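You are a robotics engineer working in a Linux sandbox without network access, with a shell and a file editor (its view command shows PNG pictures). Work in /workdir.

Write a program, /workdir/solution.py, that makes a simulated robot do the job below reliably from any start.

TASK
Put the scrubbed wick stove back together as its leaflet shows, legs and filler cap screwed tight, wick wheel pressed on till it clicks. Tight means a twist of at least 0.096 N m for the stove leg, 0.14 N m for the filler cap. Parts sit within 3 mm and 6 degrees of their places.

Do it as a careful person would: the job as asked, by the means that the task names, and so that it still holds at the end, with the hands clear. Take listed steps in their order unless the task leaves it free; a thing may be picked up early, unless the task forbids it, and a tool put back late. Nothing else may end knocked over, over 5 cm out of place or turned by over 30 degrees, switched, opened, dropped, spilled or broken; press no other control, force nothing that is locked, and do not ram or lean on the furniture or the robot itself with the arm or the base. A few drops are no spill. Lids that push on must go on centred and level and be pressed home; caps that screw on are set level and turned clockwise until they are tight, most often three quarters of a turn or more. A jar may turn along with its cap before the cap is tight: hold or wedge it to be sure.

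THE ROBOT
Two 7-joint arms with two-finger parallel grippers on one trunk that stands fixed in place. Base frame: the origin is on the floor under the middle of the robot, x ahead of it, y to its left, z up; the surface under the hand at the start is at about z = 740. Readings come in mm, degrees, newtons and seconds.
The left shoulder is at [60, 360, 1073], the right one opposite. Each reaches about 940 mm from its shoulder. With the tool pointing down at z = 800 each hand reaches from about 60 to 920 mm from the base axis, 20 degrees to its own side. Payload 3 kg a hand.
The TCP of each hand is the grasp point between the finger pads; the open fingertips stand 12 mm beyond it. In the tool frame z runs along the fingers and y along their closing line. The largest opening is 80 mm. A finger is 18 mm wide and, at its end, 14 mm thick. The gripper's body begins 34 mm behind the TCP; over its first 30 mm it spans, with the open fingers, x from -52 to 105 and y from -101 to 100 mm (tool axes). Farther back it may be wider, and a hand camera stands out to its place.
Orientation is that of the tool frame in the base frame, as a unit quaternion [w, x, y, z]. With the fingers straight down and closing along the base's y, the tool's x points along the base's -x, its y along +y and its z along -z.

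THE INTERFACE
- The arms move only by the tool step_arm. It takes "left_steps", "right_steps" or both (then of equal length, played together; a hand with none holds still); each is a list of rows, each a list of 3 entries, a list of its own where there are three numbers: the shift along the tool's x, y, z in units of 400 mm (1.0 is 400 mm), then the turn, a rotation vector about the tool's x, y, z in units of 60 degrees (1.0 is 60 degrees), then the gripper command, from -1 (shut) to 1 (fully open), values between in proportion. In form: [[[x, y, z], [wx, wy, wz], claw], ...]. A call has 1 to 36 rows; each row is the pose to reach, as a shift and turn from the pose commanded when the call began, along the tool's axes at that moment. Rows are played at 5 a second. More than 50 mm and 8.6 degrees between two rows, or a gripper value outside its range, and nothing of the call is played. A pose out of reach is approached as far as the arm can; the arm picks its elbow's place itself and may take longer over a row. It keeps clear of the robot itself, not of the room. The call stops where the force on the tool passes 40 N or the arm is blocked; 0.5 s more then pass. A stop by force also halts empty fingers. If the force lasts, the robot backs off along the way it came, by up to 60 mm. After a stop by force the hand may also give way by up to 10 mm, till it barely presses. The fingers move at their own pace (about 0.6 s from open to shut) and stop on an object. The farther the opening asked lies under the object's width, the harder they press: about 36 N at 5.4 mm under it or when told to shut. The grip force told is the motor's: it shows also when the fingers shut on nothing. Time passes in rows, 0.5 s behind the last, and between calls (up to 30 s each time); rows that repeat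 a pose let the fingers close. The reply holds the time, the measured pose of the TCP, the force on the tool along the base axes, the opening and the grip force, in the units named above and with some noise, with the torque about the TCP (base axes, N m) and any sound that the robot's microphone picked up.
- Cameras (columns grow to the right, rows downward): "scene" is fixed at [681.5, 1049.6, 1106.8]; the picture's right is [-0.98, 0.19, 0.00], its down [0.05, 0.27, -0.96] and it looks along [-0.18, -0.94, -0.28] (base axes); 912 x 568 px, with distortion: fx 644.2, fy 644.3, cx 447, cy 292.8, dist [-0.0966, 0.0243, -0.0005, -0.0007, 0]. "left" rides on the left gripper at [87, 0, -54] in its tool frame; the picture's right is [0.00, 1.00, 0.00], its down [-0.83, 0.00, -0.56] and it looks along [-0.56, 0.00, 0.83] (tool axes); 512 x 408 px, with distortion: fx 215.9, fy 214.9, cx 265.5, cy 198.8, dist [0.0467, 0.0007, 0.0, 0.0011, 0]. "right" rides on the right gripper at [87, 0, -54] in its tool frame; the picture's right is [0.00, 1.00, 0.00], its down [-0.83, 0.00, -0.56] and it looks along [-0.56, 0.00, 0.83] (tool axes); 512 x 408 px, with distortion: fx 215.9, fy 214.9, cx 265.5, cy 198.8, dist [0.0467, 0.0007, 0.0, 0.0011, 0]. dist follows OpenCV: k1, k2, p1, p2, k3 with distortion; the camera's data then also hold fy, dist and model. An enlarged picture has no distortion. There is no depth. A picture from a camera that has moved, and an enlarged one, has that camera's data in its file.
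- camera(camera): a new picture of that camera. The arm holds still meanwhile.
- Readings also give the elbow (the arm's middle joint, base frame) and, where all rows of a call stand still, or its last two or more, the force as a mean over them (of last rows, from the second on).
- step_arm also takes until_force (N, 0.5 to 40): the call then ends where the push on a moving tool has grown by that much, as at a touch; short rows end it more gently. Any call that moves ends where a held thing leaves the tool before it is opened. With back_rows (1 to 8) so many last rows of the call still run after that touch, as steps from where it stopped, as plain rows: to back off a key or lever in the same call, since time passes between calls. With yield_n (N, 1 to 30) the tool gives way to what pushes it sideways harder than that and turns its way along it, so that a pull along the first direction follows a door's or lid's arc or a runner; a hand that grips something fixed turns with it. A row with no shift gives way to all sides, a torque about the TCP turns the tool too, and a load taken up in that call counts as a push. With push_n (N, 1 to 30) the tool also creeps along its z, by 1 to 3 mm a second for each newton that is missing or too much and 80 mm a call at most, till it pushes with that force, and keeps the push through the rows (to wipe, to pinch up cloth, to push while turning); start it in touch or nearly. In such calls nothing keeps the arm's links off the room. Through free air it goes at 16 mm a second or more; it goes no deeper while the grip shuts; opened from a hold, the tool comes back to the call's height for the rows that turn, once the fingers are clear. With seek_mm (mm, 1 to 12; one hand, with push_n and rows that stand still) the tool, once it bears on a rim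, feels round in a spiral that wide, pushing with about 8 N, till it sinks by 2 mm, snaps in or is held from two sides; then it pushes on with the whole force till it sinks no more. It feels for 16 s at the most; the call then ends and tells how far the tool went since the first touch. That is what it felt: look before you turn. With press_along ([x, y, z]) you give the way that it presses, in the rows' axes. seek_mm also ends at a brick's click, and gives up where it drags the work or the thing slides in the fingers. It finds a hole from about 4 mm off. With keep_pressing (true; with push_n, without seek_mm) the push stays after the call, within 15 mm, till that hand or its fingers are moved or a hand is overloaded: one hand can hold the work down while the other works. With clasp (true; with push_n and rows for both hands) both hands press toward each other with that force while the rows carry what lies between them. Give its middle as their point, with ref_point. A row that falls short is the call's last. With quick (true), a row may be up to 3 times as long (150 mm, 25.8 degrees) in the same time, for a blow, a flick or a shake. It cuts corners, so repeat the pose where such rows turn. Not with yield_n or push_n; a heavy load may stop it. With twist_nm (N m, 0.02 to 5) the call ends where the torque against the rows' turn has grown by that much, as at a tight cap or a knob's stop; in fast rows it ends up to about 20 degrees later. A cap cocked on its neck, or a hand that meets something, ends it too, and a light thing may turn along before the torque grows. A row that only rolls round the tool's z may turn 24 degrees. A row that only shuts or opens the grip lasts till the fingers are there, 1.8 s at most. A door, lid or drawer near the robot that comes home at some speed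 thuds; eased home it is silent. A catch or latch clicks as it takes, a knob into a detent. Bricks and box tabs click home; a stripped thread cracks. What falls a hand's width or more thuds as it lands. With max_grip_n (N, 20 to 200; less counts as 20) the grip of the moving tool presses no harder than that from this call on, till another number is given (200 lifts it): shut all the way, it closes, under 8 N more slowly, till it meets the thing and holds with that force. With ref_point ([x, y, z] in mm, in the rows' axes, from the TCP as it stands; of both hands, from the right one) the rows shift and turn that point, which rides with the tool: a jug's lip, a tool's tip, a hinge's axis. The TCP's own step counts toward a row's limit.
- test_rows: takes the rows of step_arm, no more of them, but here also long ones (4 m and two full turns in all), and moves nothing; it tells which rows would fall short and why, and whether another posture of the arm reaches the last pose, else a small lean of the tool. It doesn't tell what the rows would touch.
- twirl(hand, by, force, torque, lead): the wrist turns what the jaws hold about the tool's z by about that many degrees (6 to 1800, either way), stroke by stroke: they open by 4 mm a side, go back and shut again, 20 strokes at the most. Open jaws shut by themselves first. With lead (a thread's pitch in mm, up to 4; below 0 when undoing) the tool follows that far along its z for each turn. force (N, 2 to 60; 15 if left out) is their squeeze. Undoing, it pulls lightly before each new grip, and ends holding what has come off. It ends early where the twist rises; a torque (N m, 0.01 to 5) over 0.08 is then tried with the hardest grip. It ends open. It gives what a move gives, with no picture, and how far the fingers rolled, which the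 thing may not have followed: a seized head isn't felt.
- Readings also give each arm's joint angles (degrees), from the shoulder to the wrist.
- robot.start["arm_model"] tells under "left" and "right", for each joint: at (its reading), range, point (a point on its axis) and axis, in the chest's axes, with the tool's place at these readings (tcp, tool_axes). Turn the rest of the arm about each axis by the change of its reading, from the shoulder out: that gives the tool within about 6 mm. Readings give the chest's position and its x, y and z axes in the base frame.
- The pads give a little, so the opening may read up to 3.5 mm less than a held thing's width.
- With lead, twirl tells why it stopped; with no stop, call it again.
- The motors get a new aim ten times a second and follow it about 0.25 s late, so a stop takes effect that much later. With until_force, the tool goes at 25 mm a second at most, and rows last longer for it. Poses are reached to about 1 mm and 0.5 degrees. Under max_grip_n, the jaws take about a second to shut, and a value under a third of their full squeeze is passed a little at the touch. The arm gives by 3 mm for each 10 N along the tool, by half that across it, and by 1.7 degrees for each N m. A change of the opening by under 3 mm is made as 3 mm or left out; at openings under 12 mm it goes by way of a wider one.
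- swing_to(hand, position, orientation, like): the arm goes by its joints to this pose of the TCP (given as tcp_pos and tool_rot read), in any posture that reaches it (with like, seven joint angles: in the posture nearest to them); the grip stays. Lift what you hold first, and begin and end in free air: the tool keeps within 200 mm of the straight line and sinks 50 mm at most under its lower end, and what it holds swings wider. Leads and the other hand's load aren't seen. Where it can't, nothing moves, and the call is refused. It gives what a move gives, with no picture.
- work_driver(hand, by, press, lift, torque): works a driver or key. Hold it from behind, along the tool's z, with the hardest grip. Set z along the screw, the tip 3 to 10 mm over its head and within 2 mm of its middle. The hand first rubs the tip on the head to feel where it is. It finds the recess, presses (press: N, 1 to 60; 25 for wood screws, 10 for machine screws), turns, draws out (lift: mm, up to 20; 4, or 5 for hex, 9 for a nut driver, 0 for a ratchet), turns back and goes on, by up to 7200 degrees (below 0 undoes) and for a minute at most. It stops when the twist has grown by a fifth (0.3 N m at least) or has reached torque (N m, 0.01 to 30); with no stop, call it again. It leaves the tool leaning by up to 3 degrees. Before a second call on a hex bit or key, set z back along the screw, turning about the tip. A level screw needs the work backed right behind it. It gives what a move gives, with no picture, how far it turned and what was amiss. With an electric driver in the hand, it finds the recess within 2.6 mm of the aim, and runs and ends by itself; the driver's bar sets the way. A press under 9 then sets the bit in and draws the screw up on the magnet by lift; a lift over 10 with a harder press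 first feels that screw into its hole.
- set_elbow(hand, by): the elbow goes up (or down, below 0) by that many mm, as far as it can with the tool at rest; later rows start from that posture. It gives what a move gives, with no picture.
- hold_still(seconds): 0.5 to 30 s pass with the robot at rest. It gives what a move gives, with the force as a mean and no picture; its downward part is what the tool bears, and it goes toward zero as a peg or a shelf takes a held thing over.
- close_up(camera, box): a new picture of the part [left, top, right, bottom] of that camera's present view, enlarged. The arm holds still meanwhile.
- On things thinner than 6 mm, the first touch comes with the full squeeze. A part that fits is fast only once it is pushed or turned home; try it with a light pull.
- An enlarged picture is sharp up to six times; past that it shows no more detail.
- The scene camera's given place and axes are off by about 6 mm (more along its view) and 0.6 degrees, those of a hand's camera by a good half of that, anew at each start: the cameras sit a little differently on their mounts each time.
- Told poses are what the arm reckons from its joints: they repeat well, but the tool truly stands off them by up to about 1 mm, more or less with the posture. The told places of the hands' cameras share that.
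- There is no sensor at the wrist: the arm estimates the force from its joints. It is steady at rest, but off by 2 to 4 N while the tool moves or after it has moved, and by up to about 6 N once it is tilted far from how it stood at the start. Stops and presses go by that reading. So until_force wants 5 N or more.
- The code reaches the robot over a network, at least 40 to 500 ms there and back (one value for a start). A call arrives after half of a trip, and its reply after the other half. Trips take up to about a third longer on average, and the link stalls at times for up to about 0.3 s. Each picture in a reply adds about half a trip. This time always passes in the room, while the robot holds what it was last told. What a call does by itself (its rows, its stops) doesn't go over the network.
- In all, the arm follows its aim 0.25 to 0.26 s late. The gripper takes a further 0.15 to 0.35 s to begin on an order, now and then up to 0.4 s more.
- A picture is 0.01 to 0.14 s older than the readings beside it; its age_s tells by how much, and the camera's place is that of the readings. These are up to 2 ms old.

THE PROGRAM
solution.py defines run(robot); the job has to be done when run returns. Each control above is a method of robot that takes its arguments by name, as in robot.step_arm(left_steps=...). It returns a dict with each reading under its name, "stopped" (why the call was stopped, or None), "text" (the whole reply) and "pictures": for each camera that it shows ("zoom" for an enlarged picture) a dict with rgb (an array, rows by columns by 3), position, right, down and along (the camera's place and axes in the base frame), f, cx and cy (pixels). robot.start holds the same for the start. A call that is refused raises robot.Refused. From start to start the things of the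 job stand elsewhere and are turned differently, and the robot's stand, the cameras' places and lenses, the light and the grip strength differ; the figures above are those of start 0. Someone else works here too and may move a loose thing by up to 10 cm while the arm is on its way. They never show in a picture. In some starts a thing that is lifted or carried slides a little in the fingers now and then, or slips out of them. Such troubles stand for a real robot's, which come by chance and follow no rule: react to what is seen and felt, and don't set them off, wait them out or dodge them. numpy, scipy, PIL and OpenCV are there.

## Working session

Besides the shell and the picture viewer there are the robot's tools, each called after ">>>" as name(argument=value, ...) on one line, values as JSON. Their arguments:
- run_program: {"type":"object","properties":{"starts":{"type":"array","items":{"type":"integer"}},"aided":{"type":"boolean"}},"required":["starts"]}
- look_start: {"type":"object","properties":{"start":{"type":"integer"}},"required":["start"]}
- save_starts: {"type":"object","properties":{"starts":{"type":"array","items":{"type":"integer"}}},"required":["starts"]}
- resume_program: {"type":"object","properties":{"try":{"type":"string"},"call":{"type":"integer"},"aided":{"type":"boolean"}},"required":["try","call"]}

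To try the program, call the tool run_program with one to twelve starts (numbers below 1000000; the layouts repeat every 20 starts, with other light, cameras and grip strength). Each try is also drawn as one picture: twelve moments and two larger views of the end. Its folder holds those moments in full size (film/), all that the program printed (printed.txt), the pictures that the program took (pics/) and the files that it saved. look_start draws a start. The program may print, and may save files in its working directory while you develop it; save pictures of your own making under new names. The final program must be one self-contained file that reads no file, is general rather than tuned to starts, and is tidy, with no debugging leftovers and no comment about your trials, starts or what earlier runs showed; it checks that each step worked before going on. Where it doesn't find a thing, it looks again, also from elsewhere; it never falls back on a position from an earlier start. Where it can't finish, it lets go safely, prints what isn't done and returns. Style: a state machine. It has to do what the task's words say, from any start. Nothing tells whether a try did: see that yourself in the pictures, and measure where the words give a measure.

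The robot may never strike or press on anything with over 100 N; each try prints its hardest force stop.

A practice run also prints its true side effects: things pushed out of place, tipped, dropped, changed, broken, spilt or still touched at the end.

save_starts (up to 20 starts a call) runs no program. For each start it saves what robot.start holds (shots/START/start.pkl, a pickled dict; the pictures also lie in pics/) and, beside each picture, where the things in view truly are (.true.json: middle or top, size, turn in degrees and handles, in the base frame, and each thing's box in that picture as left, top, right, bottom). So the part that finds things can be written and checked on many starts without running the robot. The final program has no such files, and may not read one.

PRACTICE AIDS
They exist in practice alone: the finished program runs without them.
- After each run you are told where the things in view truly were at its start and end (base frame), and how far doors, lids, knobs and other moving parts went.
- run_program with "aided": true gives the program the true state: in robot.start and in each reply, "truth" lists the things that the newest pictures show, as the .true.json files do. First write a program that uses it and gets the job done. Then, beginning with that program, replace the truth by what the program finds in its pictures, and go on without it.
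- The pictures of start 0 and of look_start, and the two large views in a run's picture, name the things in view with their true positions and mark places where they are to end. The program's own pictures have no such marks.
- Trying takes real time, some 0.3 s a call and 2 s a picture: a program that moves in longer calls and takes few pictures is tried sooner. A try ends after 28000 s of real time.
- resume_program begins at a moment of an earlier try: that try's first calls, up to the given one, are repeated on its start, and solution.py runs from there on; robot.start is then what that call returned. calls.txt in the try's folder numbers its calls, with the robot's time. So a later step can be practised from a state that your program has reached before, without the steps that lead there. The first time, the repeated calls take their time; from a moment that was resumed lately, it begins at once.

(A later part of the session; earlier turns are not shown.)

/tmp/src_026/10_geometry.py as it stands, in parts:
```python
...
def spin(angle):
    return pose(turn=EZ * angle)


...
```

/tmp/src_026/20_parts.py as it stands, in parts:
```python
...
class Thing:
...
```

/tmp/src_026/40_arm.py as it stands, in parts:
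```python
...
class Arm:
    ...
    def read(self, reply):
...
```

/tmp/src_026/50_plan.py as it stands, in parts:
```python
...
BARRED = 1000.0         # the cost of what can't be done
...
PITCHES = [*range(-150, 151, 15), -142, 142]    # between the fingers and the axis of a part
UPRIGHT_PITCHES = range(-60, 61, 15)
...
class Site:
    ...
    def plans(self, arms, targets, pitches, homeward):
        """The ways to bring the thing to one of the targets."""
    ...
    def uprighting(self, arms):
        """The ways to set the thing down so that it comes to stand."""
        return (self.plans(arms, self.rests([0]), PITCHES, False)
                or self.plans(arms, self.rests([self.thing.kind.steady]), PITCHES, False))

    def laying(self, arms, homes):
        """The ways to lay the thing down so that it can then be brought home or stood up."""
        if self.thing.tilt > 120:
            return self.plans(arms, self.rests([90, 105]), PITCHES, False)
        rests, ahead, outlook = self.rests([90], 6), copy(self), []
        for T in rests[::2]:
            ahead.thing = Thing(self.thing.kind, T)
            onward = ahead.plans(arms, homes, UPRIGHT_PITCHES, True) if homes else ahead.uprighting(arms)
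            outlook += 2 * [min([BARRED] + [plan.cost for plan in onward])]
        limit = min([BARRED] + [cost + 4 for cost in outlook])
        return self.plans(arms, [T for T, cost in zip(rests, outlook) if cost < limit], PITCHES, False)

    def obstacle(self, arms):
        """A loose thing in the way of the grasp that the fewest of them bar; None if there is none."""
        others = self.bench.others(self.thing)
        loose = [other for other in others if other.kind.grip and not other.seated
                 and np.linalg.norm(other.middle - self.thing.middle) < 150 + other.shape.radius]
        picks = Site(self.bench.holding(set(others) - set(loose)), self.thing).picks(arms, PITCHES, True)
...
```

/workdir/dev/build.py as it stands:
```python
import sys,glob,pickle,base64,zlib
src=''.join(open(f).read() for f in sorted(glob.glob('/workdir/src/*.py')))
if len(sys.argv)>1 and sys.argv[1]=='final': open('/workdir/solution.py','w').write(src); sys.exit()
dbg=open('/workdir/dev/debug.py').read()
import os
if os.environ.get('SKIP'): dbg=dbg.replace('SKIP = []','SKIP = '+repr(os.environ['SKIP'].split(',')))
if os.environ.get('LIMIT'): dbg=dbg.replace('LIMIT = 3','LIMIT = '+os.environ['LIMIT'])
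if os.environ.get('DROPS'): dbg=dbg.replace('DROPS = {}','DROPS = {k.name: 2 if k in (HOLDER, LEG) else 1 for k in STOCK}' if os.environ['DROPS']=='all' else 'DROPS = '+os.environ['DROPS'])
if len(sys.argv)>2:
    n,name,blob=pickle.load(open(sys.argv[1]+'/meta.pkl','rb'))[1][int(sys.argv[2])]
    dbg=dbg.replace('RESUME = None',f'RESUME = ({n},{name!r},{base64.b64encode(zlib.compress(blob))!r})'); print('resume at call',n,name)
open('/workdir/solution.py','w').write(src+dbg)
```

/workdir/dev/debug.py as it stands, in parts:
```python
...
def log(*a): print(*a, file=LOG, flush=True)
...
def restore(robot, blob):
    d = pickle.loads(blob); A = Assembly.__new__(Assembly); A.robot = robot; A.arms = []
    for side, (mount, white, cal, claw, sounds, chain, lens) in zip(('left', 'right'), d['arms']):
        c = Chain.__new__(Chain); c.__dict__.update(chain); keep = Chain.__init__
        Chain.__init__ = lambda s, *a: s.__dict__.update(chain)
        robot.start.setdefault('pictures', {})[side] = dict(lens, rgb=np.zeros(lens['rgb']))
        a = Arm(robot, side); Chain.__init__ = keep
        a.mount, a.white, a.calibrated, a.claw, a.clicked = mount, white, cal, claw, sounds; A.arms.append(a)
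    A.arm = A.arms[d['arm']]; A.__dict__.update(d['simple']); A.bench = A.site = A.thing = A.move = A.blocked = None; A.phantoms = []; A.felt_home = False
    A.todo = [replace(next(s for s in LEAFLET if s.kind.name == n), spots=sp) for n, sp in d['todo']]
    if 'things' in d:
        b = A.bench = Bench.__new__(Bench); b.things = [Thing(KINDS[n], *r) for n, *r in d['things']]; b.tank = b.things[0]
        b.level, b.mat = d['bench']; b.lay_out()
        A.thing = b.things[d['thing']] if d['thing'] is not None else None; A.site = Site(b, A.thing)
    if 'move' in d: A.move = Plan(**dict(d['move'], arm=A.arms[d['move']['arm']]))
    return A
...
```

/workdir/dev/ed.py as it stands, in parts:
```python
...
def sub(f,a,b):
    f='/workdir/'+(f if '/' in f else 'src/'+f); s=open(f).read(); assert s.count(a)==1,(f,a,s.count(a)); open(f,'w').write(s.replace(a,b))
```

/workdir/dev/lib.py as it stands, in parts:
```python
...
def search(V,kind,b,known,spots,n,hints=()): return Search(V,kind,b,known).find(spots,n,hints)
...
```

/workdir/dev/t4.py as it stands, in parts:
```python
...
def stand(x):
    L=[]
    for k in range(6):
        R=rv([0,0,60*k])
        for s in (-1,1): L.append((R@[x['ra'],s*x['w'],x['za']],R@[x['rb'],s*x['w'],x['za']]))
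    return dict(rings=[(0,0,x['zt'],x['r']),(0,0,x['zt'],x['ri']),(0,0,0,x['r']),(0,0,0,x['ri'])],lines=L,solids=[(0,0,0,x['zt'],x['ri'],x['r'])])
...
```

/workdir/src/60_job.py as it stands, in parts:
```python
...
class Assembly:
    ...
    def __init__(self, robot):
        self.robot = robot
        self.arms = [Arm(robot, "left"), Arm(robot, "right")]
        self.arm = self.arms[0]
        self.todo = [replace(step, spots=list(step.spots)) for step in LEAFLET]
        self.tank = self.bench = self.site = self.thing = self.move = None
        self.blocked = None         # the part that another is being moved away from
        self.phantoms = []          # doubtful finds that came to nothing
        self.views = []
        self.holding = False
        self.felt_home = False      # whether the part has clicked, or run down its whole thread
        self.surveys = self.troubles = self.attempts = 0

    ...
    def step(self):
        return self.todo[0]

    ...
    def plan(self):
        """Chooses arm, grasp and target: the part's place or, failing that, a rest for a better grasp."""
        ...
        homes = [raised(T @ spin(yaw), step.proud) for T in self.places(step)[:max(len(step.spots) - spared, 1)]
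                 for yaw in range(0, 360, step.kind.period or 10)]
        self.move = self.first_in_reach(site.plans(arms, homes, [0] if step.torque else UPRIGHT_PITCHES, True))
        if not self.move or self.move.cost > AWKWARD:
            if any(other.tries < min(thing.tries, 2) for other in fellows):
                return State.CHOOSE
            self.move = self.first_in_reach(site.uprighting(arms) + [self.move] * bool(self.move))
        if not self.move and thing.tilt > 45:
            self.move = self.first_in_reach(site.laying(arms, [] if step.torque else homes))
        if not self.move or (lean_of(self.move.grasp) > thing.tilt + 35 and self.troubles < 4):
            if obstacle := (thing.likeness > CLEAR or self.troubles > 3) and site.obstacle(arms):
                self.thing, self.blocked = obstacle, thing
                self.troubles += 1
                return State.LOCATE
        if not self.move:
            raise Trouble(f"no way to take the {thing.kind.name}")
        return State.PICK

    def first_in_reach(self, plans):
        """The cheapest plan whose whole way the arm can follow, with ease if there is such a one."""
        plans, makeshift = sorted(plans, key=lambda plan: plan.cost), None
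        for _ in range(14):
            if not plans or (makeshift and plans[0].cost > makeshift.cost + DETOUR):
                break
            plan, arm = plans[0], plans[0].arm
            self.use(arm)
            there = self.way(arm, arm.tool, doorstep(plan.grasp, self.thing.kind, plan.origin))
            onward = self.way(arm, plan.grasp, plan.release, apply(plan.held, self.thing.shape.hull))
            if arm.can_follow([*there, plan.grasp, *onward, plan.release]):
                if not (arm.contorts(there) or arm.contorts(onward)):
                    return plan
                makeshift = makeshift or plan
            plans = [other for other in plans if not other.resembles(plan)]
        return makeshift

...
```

```bash
cd /workdir && sed -n 305,410p runs/028_start413/log.txt | cut -c1-330
```

```text
[108] #458 t1029 r2635 LOCATE leg
    #462 set_elbow {'hand': 'left', 'by': 6.92} p[410.4, 310.9, 972.8] F[-1.0, -0.7, -0.1] w79.4 
    at [395.   300.67 822.01] by [ 0.3   0.02 -0.04] tilt 0.0 like 0.72 11s
[109] #463 t1041 r2647 PLAN leg
    right cost 4.7 yaw 41>40 lean 0>0 home True -> PICK
[110] #465 t1047 r2652 PICK leg
    #467 set_elbow {'hand': 'right', 'by': 26.68} p[395.8, 301.5, 932.2] F[1.0, 0.5, 1.2] w27.6 
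    #474 step_arm {'until_force': 18} p[394.6, 299.8, 899.7] F[0.6, 1.3, -1.2] w16.4 
    last look [-0.14 -0.67 -0.  ] width 16.4 joints [58. 45.  7. 77. -5. 58. 24.]
[111] #474 t1065 r2680 CARRY leg
    #477 in hand: shift [ 2.11 -1.75 11.82] turn [0.48 1.04 0.  ] support 0.79
    stove True [-0.3  -1.06] yaw 0.45 support 0.84
[112] #477 t1069 r2687 SEAT leg
    #480 in hand: shift [-0.92 -0.08  6.83] turn [-0.04 -0.44 -0.  ] support 0.97
    stove True [ 0.01 -0.36] yaw 0.46 support 0.87
    #482 step_arm {'until_force': 7} p[408.0, 71.2, 956.2] F[1.7, 0.6, -1.0] w16.4 stopped in row 3 (right hand): touch
    #483 step_arm {'push_n': 8, 'seek_mm': 4, 'press_along': [0.01, -0.01, 1.0]} p[398.0, 76.3, 950.0] F[2.7, 11.9, 7.3] w16.4 the right tool went since the first touch: [-10.2, 5.3, 0.0]
    left -2.3 side [-9.59  6.68] F [ 2.7 11.9  7.3]
[113] #483 t1089 r2781 FASTEN leg
    #484 twirl {'hand': 'right', 'by': 1440, 'force': 15, 'torque': 0.14, 'lead': 1} p[398.2, 76.1, 947.6] F[0.4, -0.4, 0.1] w26.6 fingers rolled: 990.0 | strokes: 7
    #485 twirl {'hand': 'right', 'by': 1440, 'force': 15, 'torque': 0.14, 'lead': 1} p[398.0, 76.3, 946.3] F[0.6, 0.7, 1.5] w26.6 fingers rolled: 405.0 | strokes: 5 | stopped: the twist at the wrist rose to the torque asked for
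    left -5.9 side [-8.68  7.4 ] F [0.6 0.7 1.5]
[114] #485 t1199 r3119 RELEASE leg
[115] #486 t1201 r3121 VERIFY leg
    stove True [ 7.05 18.74] yaw 7.10 support 0.60
    sits [-44.43  77.66  52.02] tilt 0.0 support 0.40 CHOOSE
[116] #490 t1208 r3132 CHOOSE 
[117] #491 t1215 r3138 LOCATE leg
    at [394.75 400.31 822.01] by [ 0.01 -0.59 -0.48] tilt 0.0 like 0.72 8s
[118] #495 t1222 r3146 PLAN leg
    left cost 5.5 yaw -21>-23 lean 0>0 home True -> PICK
[119] #496 t1222 r3147 PICK leg
    #504 step_arm {'until_force': 18} p[395.3, 399.3, 900.2] F[-1.0, 1.3, 0.0] w17.8 
    last look [ 0.65 -0.16  0.  ] width 17.8 joints [-14. -17.   9. 167.   5.  30. -32.]
[120] #504 t1237 r3167 CARRY leg
    #507 in hand: shift [ 0.9   0.35 -0.02] turn [0.06 0.36 0.  ] support 0.91
    stove True [0.49 1.27] yaw 14.47 support 0.88
[121] #507 t1244 r3180 SEAT leg
    #510 in hand: shift [ 0.13 -0.14  0.03] turn [0.1  0.06 0.  ] support 0.88
    stove True [0.13 0.18] yaw 14.49 support 0.87
    #512 step_arm {'until_force': 7} p[438.1, -73.7, 931.7] F[-1.1, 1.3, 0.6] w17.8 stopped in row 7 (left hand): touch
    left -2.1 side [-0.81 -0.74] F [-1.1  1.3  0.6]
[122] #512 t1252 r3198 FASTEN leg
    #513 twirl {'hand': 'left', 'by': 1440, 'force': 15, 'torque': 0.14, 'lead': 1} p[437.8, -73.7, 928.3] F[-0.9, 0.9, 0.9] w28.3 fingers rolled: 1160.0 | strokes: 7
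    #514 twirl {'hand': 'left', 'by': 1440, 'force': 15, 'torque': 0.14, 'lead': 1} p[437.9, -73.6, 927.9] F[-1.2, 0.5, 0.5] w28.3 fingers rolled: 261.0 | strokes: 4 | stopped: the twist at the wrist rose to the torque asked for
    left -5.9 side [1.53 0.55] F [-1.2  0.5  0.5]
[123] #514 t1354 r3520 RELEASE leg
[124] #515 t1357 r3523 VERIFY leg
    stove True [ 0.49 -0.31] yaw 14.74 support 0.93
    sits [-45.41 -78.01  52.44] tilt 0.0 support 0.92 CHOOSE
[125] #519 t1364 r3531 CHOOSE 
[126] #519 t1364 r3531 LOCATE narrow sleeve
    #524 set_elbow {'hand': 'left', 'by': 38.36} p[688.5, 2.2, 986.1] F[1.1, 0.9, -0.1] w80.1 
    at [648.75  18.9  779.59] by [-3.11  1.71 -4.43] tilt 0.0 like 0.74 20s
[127] #525 t1379 r3550 PLAN narrow sleeve
    #526 test_rows left hand would fall short: row 15, 16, 17, 18, 19, 20, 21, 22, 23, 24, 25, 26, 27, 28 (row 15: joint 7 at its end (1 is at the shoulder); short by 1.
    left cost 4.3 yaw -56>-105 lean 0>0 home True -> PICK
[128] #527 t1379 r3560 PICK narrow sleeve
    #535 step_arm {'until_force': 18} p[649.5, 19.0, 841.1] F[-1.6, 0.6, 1.5] w26.6 stopped in row 7 (left hand): the held thing left the tool
  !!!! stopped in row 7 (left hand): the held thing left the tool; the commanded pose is now the measured one
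[129] #535 t1404 r3586 RECOVER narrow sleeve
    #537 step_arm {'until_force': 25} p[649.3, 19.2, 900.9] F[-1.5, -1.2, 1.7] w32.9 
[130] #537 t1410 r3590 SURVEY 
    #541 set_elbow {'hand': 'left', 'by': 7.9} p[434.5, 165.3, 1088.3] F[-3.0, -0.3, 1.0] w79.8 
    #544 set_elbow {'hand': 'left', 'by': 10.42} p[414.3, 336.8, 1087.7] F[-0.5, -0.2, 1.4] w79.8 
    #547 set_elbow {'hand': 'left', 'by': 12.81} p[444.5, 455.9, 1088.4] F[-0.3, -1.1, 0.9] w79.8 
    stove True [-0.46 -0.35] yaw 14.56 support 0.83
    #585 set_elbow {'hand': 'right', 'by': 8.49} p[449.5, -424.2, 1281.8] F[1.4, 1.6, 0.8] w79.8 
    stove True [-0.04  0.03] yaw 14.70 support 0.83
    p plate [617, 329, 756] 0 l0.83; jacket [625, -149, 797] 0 l0.76; t stand [660, -380, 765] 0 l0.88;  sleeve [629, 123, 785] 0 l0.66;  sleeve [651, 17, 784] 0 l0.54; preader [331, -341, 760] 22 l0.83 346s
[131] #599 t1521 r3936 CHOOSE 
[132] #599 t1521 r3936 LOCATE narrow sleeve
    #603 set_elbow {'hand': 'left', 'by': 13.27} p[682.1, 40.8, 986.8] F[-0.2, -1.3, 0.2] w79.8 
    at [648.52  16.64 784.01] by [-2.24 -0.28  0.  ] tilt 0.0 like 0.77 38s
[133] #604 t1560 r3975 PLAN narrow sleeve
    left cost 4.3 yaw 33>15 lean 0>0 home True -> PICK
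[134] #605 t1560 r3984 PICK narrow sleeve
    #607 set_elbow {'hand': 'left', 'by': 11.66} p[648.8, 17.7, 931.0] F[0.5, 0.0, 1.2] w66.8 
    #614 step_arm {'until_force': 18} p[649.5, 17.1, 845.8] F[0.2, -1.9, -0.7] w44.8 stopped in row 7 (left hand): the held thing left the tool
  !!!! stopped in row 7 (left hand): the held thing left the tool; the commanded pose is now the measured one
[135] #614 t1589 r4012 RECOVER narrow sleeve
    #616 step_arm {'until_force': 25} p[649.5, 17.4, 905.5] F[-1.1, 0.7, 0.3] w50.4 
[136] #616 t1594 r4017 SURVEY 
    #622 set_elbow {'hand': 'left', 'by': 12.93} p[429.6, 435.9, 1087.3] F[-1.8, 1.6, 1.2] w80.1 
    #625 set_elbow {'hand': 'left', 'by': 10.43} p[459.6, 556.0, 1087.6] F[-1.4, -1.3, 1.8] w80.1 
    stove True [0.13 0.06] yaw 14.67 support 0.84
    p plate [617, 329, 756] 0 l0.86; jacket [625, -150, 797] 0 l0.78; t stand [660, -380, 765] 0 l0.88;  sleeve [629, 123, 785] 0 l0.62;  sleeve [650, 17, 784] 0 l0.57; preader [331, -341, 760] 22 l0.86 114s
[137] #647 t1634 r4131 CHOOSE 
[138] #648 t1667 r4156 LOCATE narrow sleeve
    #652 set_elbow {'hand': 'left', 'by': 13.67} p[682.4, 41.3, 986.1] F[-1.4, -0.6, -0.9] w80.1 
    at [648.81  16.74 784.01] by [-1.41 -0.33  0.  ] tilt 0.0 like 0.73 19s
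[139] #653 t1678 r4175 PLAN narrow sleeve
    left cost 4.3 yaw -50>-105 lean 0>0 home True -> PICK
[140] #654 t1678 r4184 PICK narrow sleeve
    #662 step_arm {'until_force': 18} p[650.2, 16.4, 845.4] F[0.1, 0.9, -1.8] w55.6 
    last look [ 1.55  0.02 -0.  ] width 55.6 joints [ 16.  41.  17.  95. -15.  47. -11.]
[141] #662 t1704 r4211 CARRY narrow sleeve
    #665 in hand: shift [-0.39  0.71  0.49] turn [-0.1   0.17 -0.  ] support 0.96
    stove True [ 0.24 -0.04] yaw 14.59 support 0.89
[142] #665 t1711 r4223 SEAT narrow sleeve
    #668 in hand: shift [-0.1  -0.04  0.03] turn [ 0.11  0.01 -0.  ] support 0.97
    stove True [-0.18 -0.04] yaw 14.60 support 0.91
    #670 step_arm {'until_force': 7} p[462.2, 14.4, 897.9] F[-0.9, 0.8, 1.1] w55.6 
    left 0.1 side [0.39 0.48] F [-0.9  0.8  1.1]
[143] #670 t1718 r4238 RELEASE narrow sleeve
[144] #672 t1722 r4243 VERIFY narrow sleeve
```

```bash
cd /workdir && python - <<'EOF'
import glob,re,numpy as np
n=0;big=[]
tot={}
for f in sorted(glob.glob('runs/02[3-8]_*/log.txt')):
    st=''
    L=open(f).read().split('\n')
    for i,l in enumerate(L):
        if l.startswith('['): st=l.split(' ',4)[-1]
        if st.startswith('SEAT') and l.startswith('['): tot.setdefault(st,[0,0,0])[0]+=1
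        m=re.search(r'since the first touch: \[(.*?)\](.*)',l)
        if m:
            v=np.array(eval(m[1])); tot[st][1]+=1
            if np.hypot(*v[:2])>4.5: tot[st][2]+=1; print(f.split('/')[1],st,v,m[2][:110],'|',[x.strip() for x in L[i+1:i+4] if x.strip().startswith('left')])
print(tot)
EOF
cat src/10_geometry.py | sed -n 1,102p
```

```text
026_start213 SEAT wide sleeve [ 4.7 -0.9 -6.3]  | ['left 82.6 side [ 1.07 -0.76] F [ 1.7  0.4 -1. ]']
026_start217 SEAT filler cap [-7.5 -1.4 -0.8]  | ['left -1.2 side [-6.56 -1.45] F [-0.5  1.7  5.9]']
028_start405 SEAT top plate [-5.6  0.9 -1.5]  | stopped in row 3 (left hand): it sank and bears again, or is held from two sides | ['left -1.4 side [-0.34 -2.12] F [ 3.6  0.9 -1.8]']
028_start413 SEAT leg [-10.2   5.3   0. ]  | ['left -2.3 side [-9.59  6.68] F [ 2.7 11.9  7.3]']
{'SEAT pot stand': [39, 0, 0], 'SEAT fuel strainer': [37, 0, 0], 'SEAT wick wheel': [36, 1, 0], 'SEAT filler cap': [43, 11, 1], 'SEAT wick holder': [237, 7, 0], 'SEAT wick trough': [33, 0, 0], 'SEAT leg': [111, 2, 1], 'SEAT narrow sleeve': [35, 0, 0], 'SEAT wide sleeve': [34, 1, 1], 'SEAT jacket': [33, 0, 0], 'SEAT flame spreader': [33, 0, 0], 'SEAT top plate': [38, 7, 1]}
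"""Reassembles a wick stove in the order of its leaflet.

Each hand camera is calibrated on the tank.  A state machine then takes the parts one by one:
find, pick, measure in the hand, seat, fasten, verify.  All parts are bodies of revolution, so one
model (a few tubes and their edges) serves for finding, measuring and collision checks.
Units are mm, degrees and newtons; poses are 4 x 4 matrices in the base frame.
"""
import re
from contextlib import suppress
from copy import copy
from dataclasses import dataclass, field, replace
from enum import Enum, auto
from functools import lru_cache
from itertools import product, takewhile

import cv2
import numpy as np
from numpy.linalg import inv as inverse
from scipy import ndimage
from scipy.spatial.transform import Rotation

# ------------------------------------------------------------------------------------- geometry

EX, EY, EZ = np.eye(3)


def unit(v):
    return np.asarray(v, float) / (np.linalg.norm(v) + 1e-12)


def pose(shift=(0, 0, 0), turn=(0, 0, 0)):
    """Pose from a position and a rotation vector."""
    T = np.eye(4)
    T[:3, :3] = cv2.Rodrigues(np.radians(np.asarray(turn, float)))[0]
    T[:3, 3] = shift
    return T


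def spin(angle):
    return pose(turn=EZ * angle)


def apply(T, points):
    return np.asarray(points, float) @ T[:3, :3].T + T[:3, 3]


def turn_of(T):
    return Rotation.from_matrix(T[:3, :3]).as_rotvec(degrees=True)


def raised(T, height):
    return pose(EZ * height) @ T


def placed(T, position):
    out = T.copy()
    out[:3, 3] = position
    return out


def turned(T, turn, about):
    """T turned by a rotation vector of the base frame about a point."""
    return pose(about, turn) @ pose(-np.asarray(about, float)) @ T


def swing(a, b):
    """The shortest rotation vector that takes direction a to direction b."""
    normal = np.cross(a, b)
    if np.linalg.norm(normal) < 1e-6:
        normal = np.cross(a, EX if abs(a[0]) < 0.9 else EY)
    return unit(normal) * angle_between(a, b)


def angle_between(a, b):
    return float(np.degrees(np.arccos(np.clip(unit(a) @ unit(b), -1, 1))))


def heading(v):
    return float(np.degrees(np.arctan2(v[1], v[0])))


def wrap(angle, period=360):
    return (angle + period / 2) % period - period / 2


def polar(radius, angle):
    return radius * np.cos(np.radians(angle)), radius * np.sin(np.radians(angle))


def hand_pose(position, yaw=0.0, pitch=0.0):
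    """Fingers down and camera toward the robot, then pitched (above 0 lifts the camera) and yawed."""
    return pose(position, EZ * yaw) @ pose(turn=EY * (180 + pitch))


def lean_of(T):
    """By how much the fingers of a hand at T are off the vertical."""
    return np.degrees(np.arccos(np.clip(-T[..., 2, 2], -1, 1)))


def yaw_of(T):
    """The yaw of a hand's pose, whichever way it leans."""
    return np.degrees(np.arctan2(-T[..., 1, 0] - T[..., 0, 1], T[..., 1, 1] - T[..., 0, 0]))
```

```bash
cd /workdir && cp -r src /tmp/src_028 && python - <<'EOF'
exec(open('/workdir/dev/ed.py').read())
sub('50_plan.py','''    def laying(self, arms, homes):
        """The ways to lay the thing down so that it can then be brought home or stood up."""
        if self.thing.tilt > 120:
            return self.plans(arms, self.rests([90, 105]), PITCHES, False)
        rests, ahead, outlook = self.rests([90], 6), copy(self), []
        for T in rests[::2]:
            ahead.thing = Thing(self.thing.kind, T)
            onward = ahead.plans(arms, homes, UPRIGHT_PITCHES, True) if homes else ahead.uprighting(arms)
            outlook += 2 * [min([BARRED] + [plan.cost for plan in onward])]
        limit = min([BARRED] + [cost + 4 for cost in outlook])
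        return self.plans(arms, [T for T, cost in zip(rests, outlook) if cost < limit], PITCHES, False)
''','''    def outlooks(self, arms, homes):
        """Poses to lay the thing down in, each with the best plan from there: to a home, or else to stand."""
        ahead, outlooks = copy(self), []
        for T in self.rests([90], 6)[::2]:
            ahead.thing = Thing(self.thing.kind, T)
            onward = ahead.plans(arms, homes, UPRIGHT_PITCHES, True) if homes else ahead.uprighting(arms)
            outlooks += [(T, min(onward, key=lambda plan: plan.cost))] if onward else []
        return sorted(outlooks, key=lambda outlook: outlook[1].cost)
''')
sub('60_job.py','''            self.move = self.first_in_reach(site.laying(arms, [] if step.torque else homes))
''','''            self.move = self.laying(arms, [] if step.torque else homes)
''')
sub('60_job.py','''    def first_in_reach(self, plans):
''','''    def laying(self, arms, homes):
        """A plan that lays the part down anew, so that an arm can go on with it from there."""
        site = self.site
        if self.thing.tilt > 120:
            return self.first_in_reach(site.plans(arms, site.rests([90, 105]), PITCHES, False))
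        self.dead_ends.append(self.thing.pose)
        outlooks = [(T, onward) for T, onward in site.outlooks(arms, homes)
                    if not any(np.allclose(T[:3, 2:], end[:3, 2:], atol=(0.4, 50)) for end in self.dead_ends)]
        for first in range(0, len(outlooks), 12):
            rests = [T @ spin(roll) for T, onward in outlooks[first:first + 12] if self.first_in_reach([onward])
                     for roll in (0, 180)]
            if move := self.first_in_reach(site.plans(arms, rests, PITCHES, False)):
                return move
        return None

    def first_in_reach(self, plans):
''')
sub('60_job.py','''        self.phantoms = []          # doubtful finds that came to nothing
''','''        self.phantoms = []          # doubtful finds that came to nothing
        self.dead_ends = []         # poses from which no arm could bring a part home
''')
s=open('dev/debug.py').read().replace("A.phantoms = [];","A.phantoms = []; A.dead_ends = [];"); open('dev/debug.py','w').write(s)
EOF
grep -n "middle" src/20_parts.py | head; python -c "
import numpy as np; print(np.__version__, np.allclose(np.zeros((3,2)),np.array([[.3,40]]*3),atol=(0.4,50)))"; python dev/tp1.py 028_start403:79 028_start419:87
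```

```text
13:    """A body in its own frame: origin in the middle of its foot, z along its axis."""
25:        self.middle = EZ * self.height / 2
38:        self.halo = circle(*self.middle, self.radius + 6, 16)
238:    def middle(self):
239:        return apply(self.pose, self.shape.middle)
2.3.5 True
028_start403:79
  wick holder    [323. 218. 745.] tilt  89 r cost 17.5 w12 yaw    4>  60 lean 16>15 REST [591. 250.] 19.0s
  wick holder    [601. 267. 756.] tilt  90 l cost 14.2 w12 yaw   60>-120 lean 45>45 HOME 0.4s
028_start419:87
  wick holder    [323. 382. 746.] tilt  89 r cost 19.1 w12 yaw -178> 160 lean  1> 0 REST [452. 272.] 19.9s
  wick holder    [471. 265. 756.] tilt  90 l cost 16.4 w12 yaw  -20> 170 lean 45>45 HOME 0.5s
```

```bash
cd /workdir && LIMIT=9 python dev/build.py && python -c "import ast;ast.parse(open('solution.py').read())"
```

```text
(no output)
```

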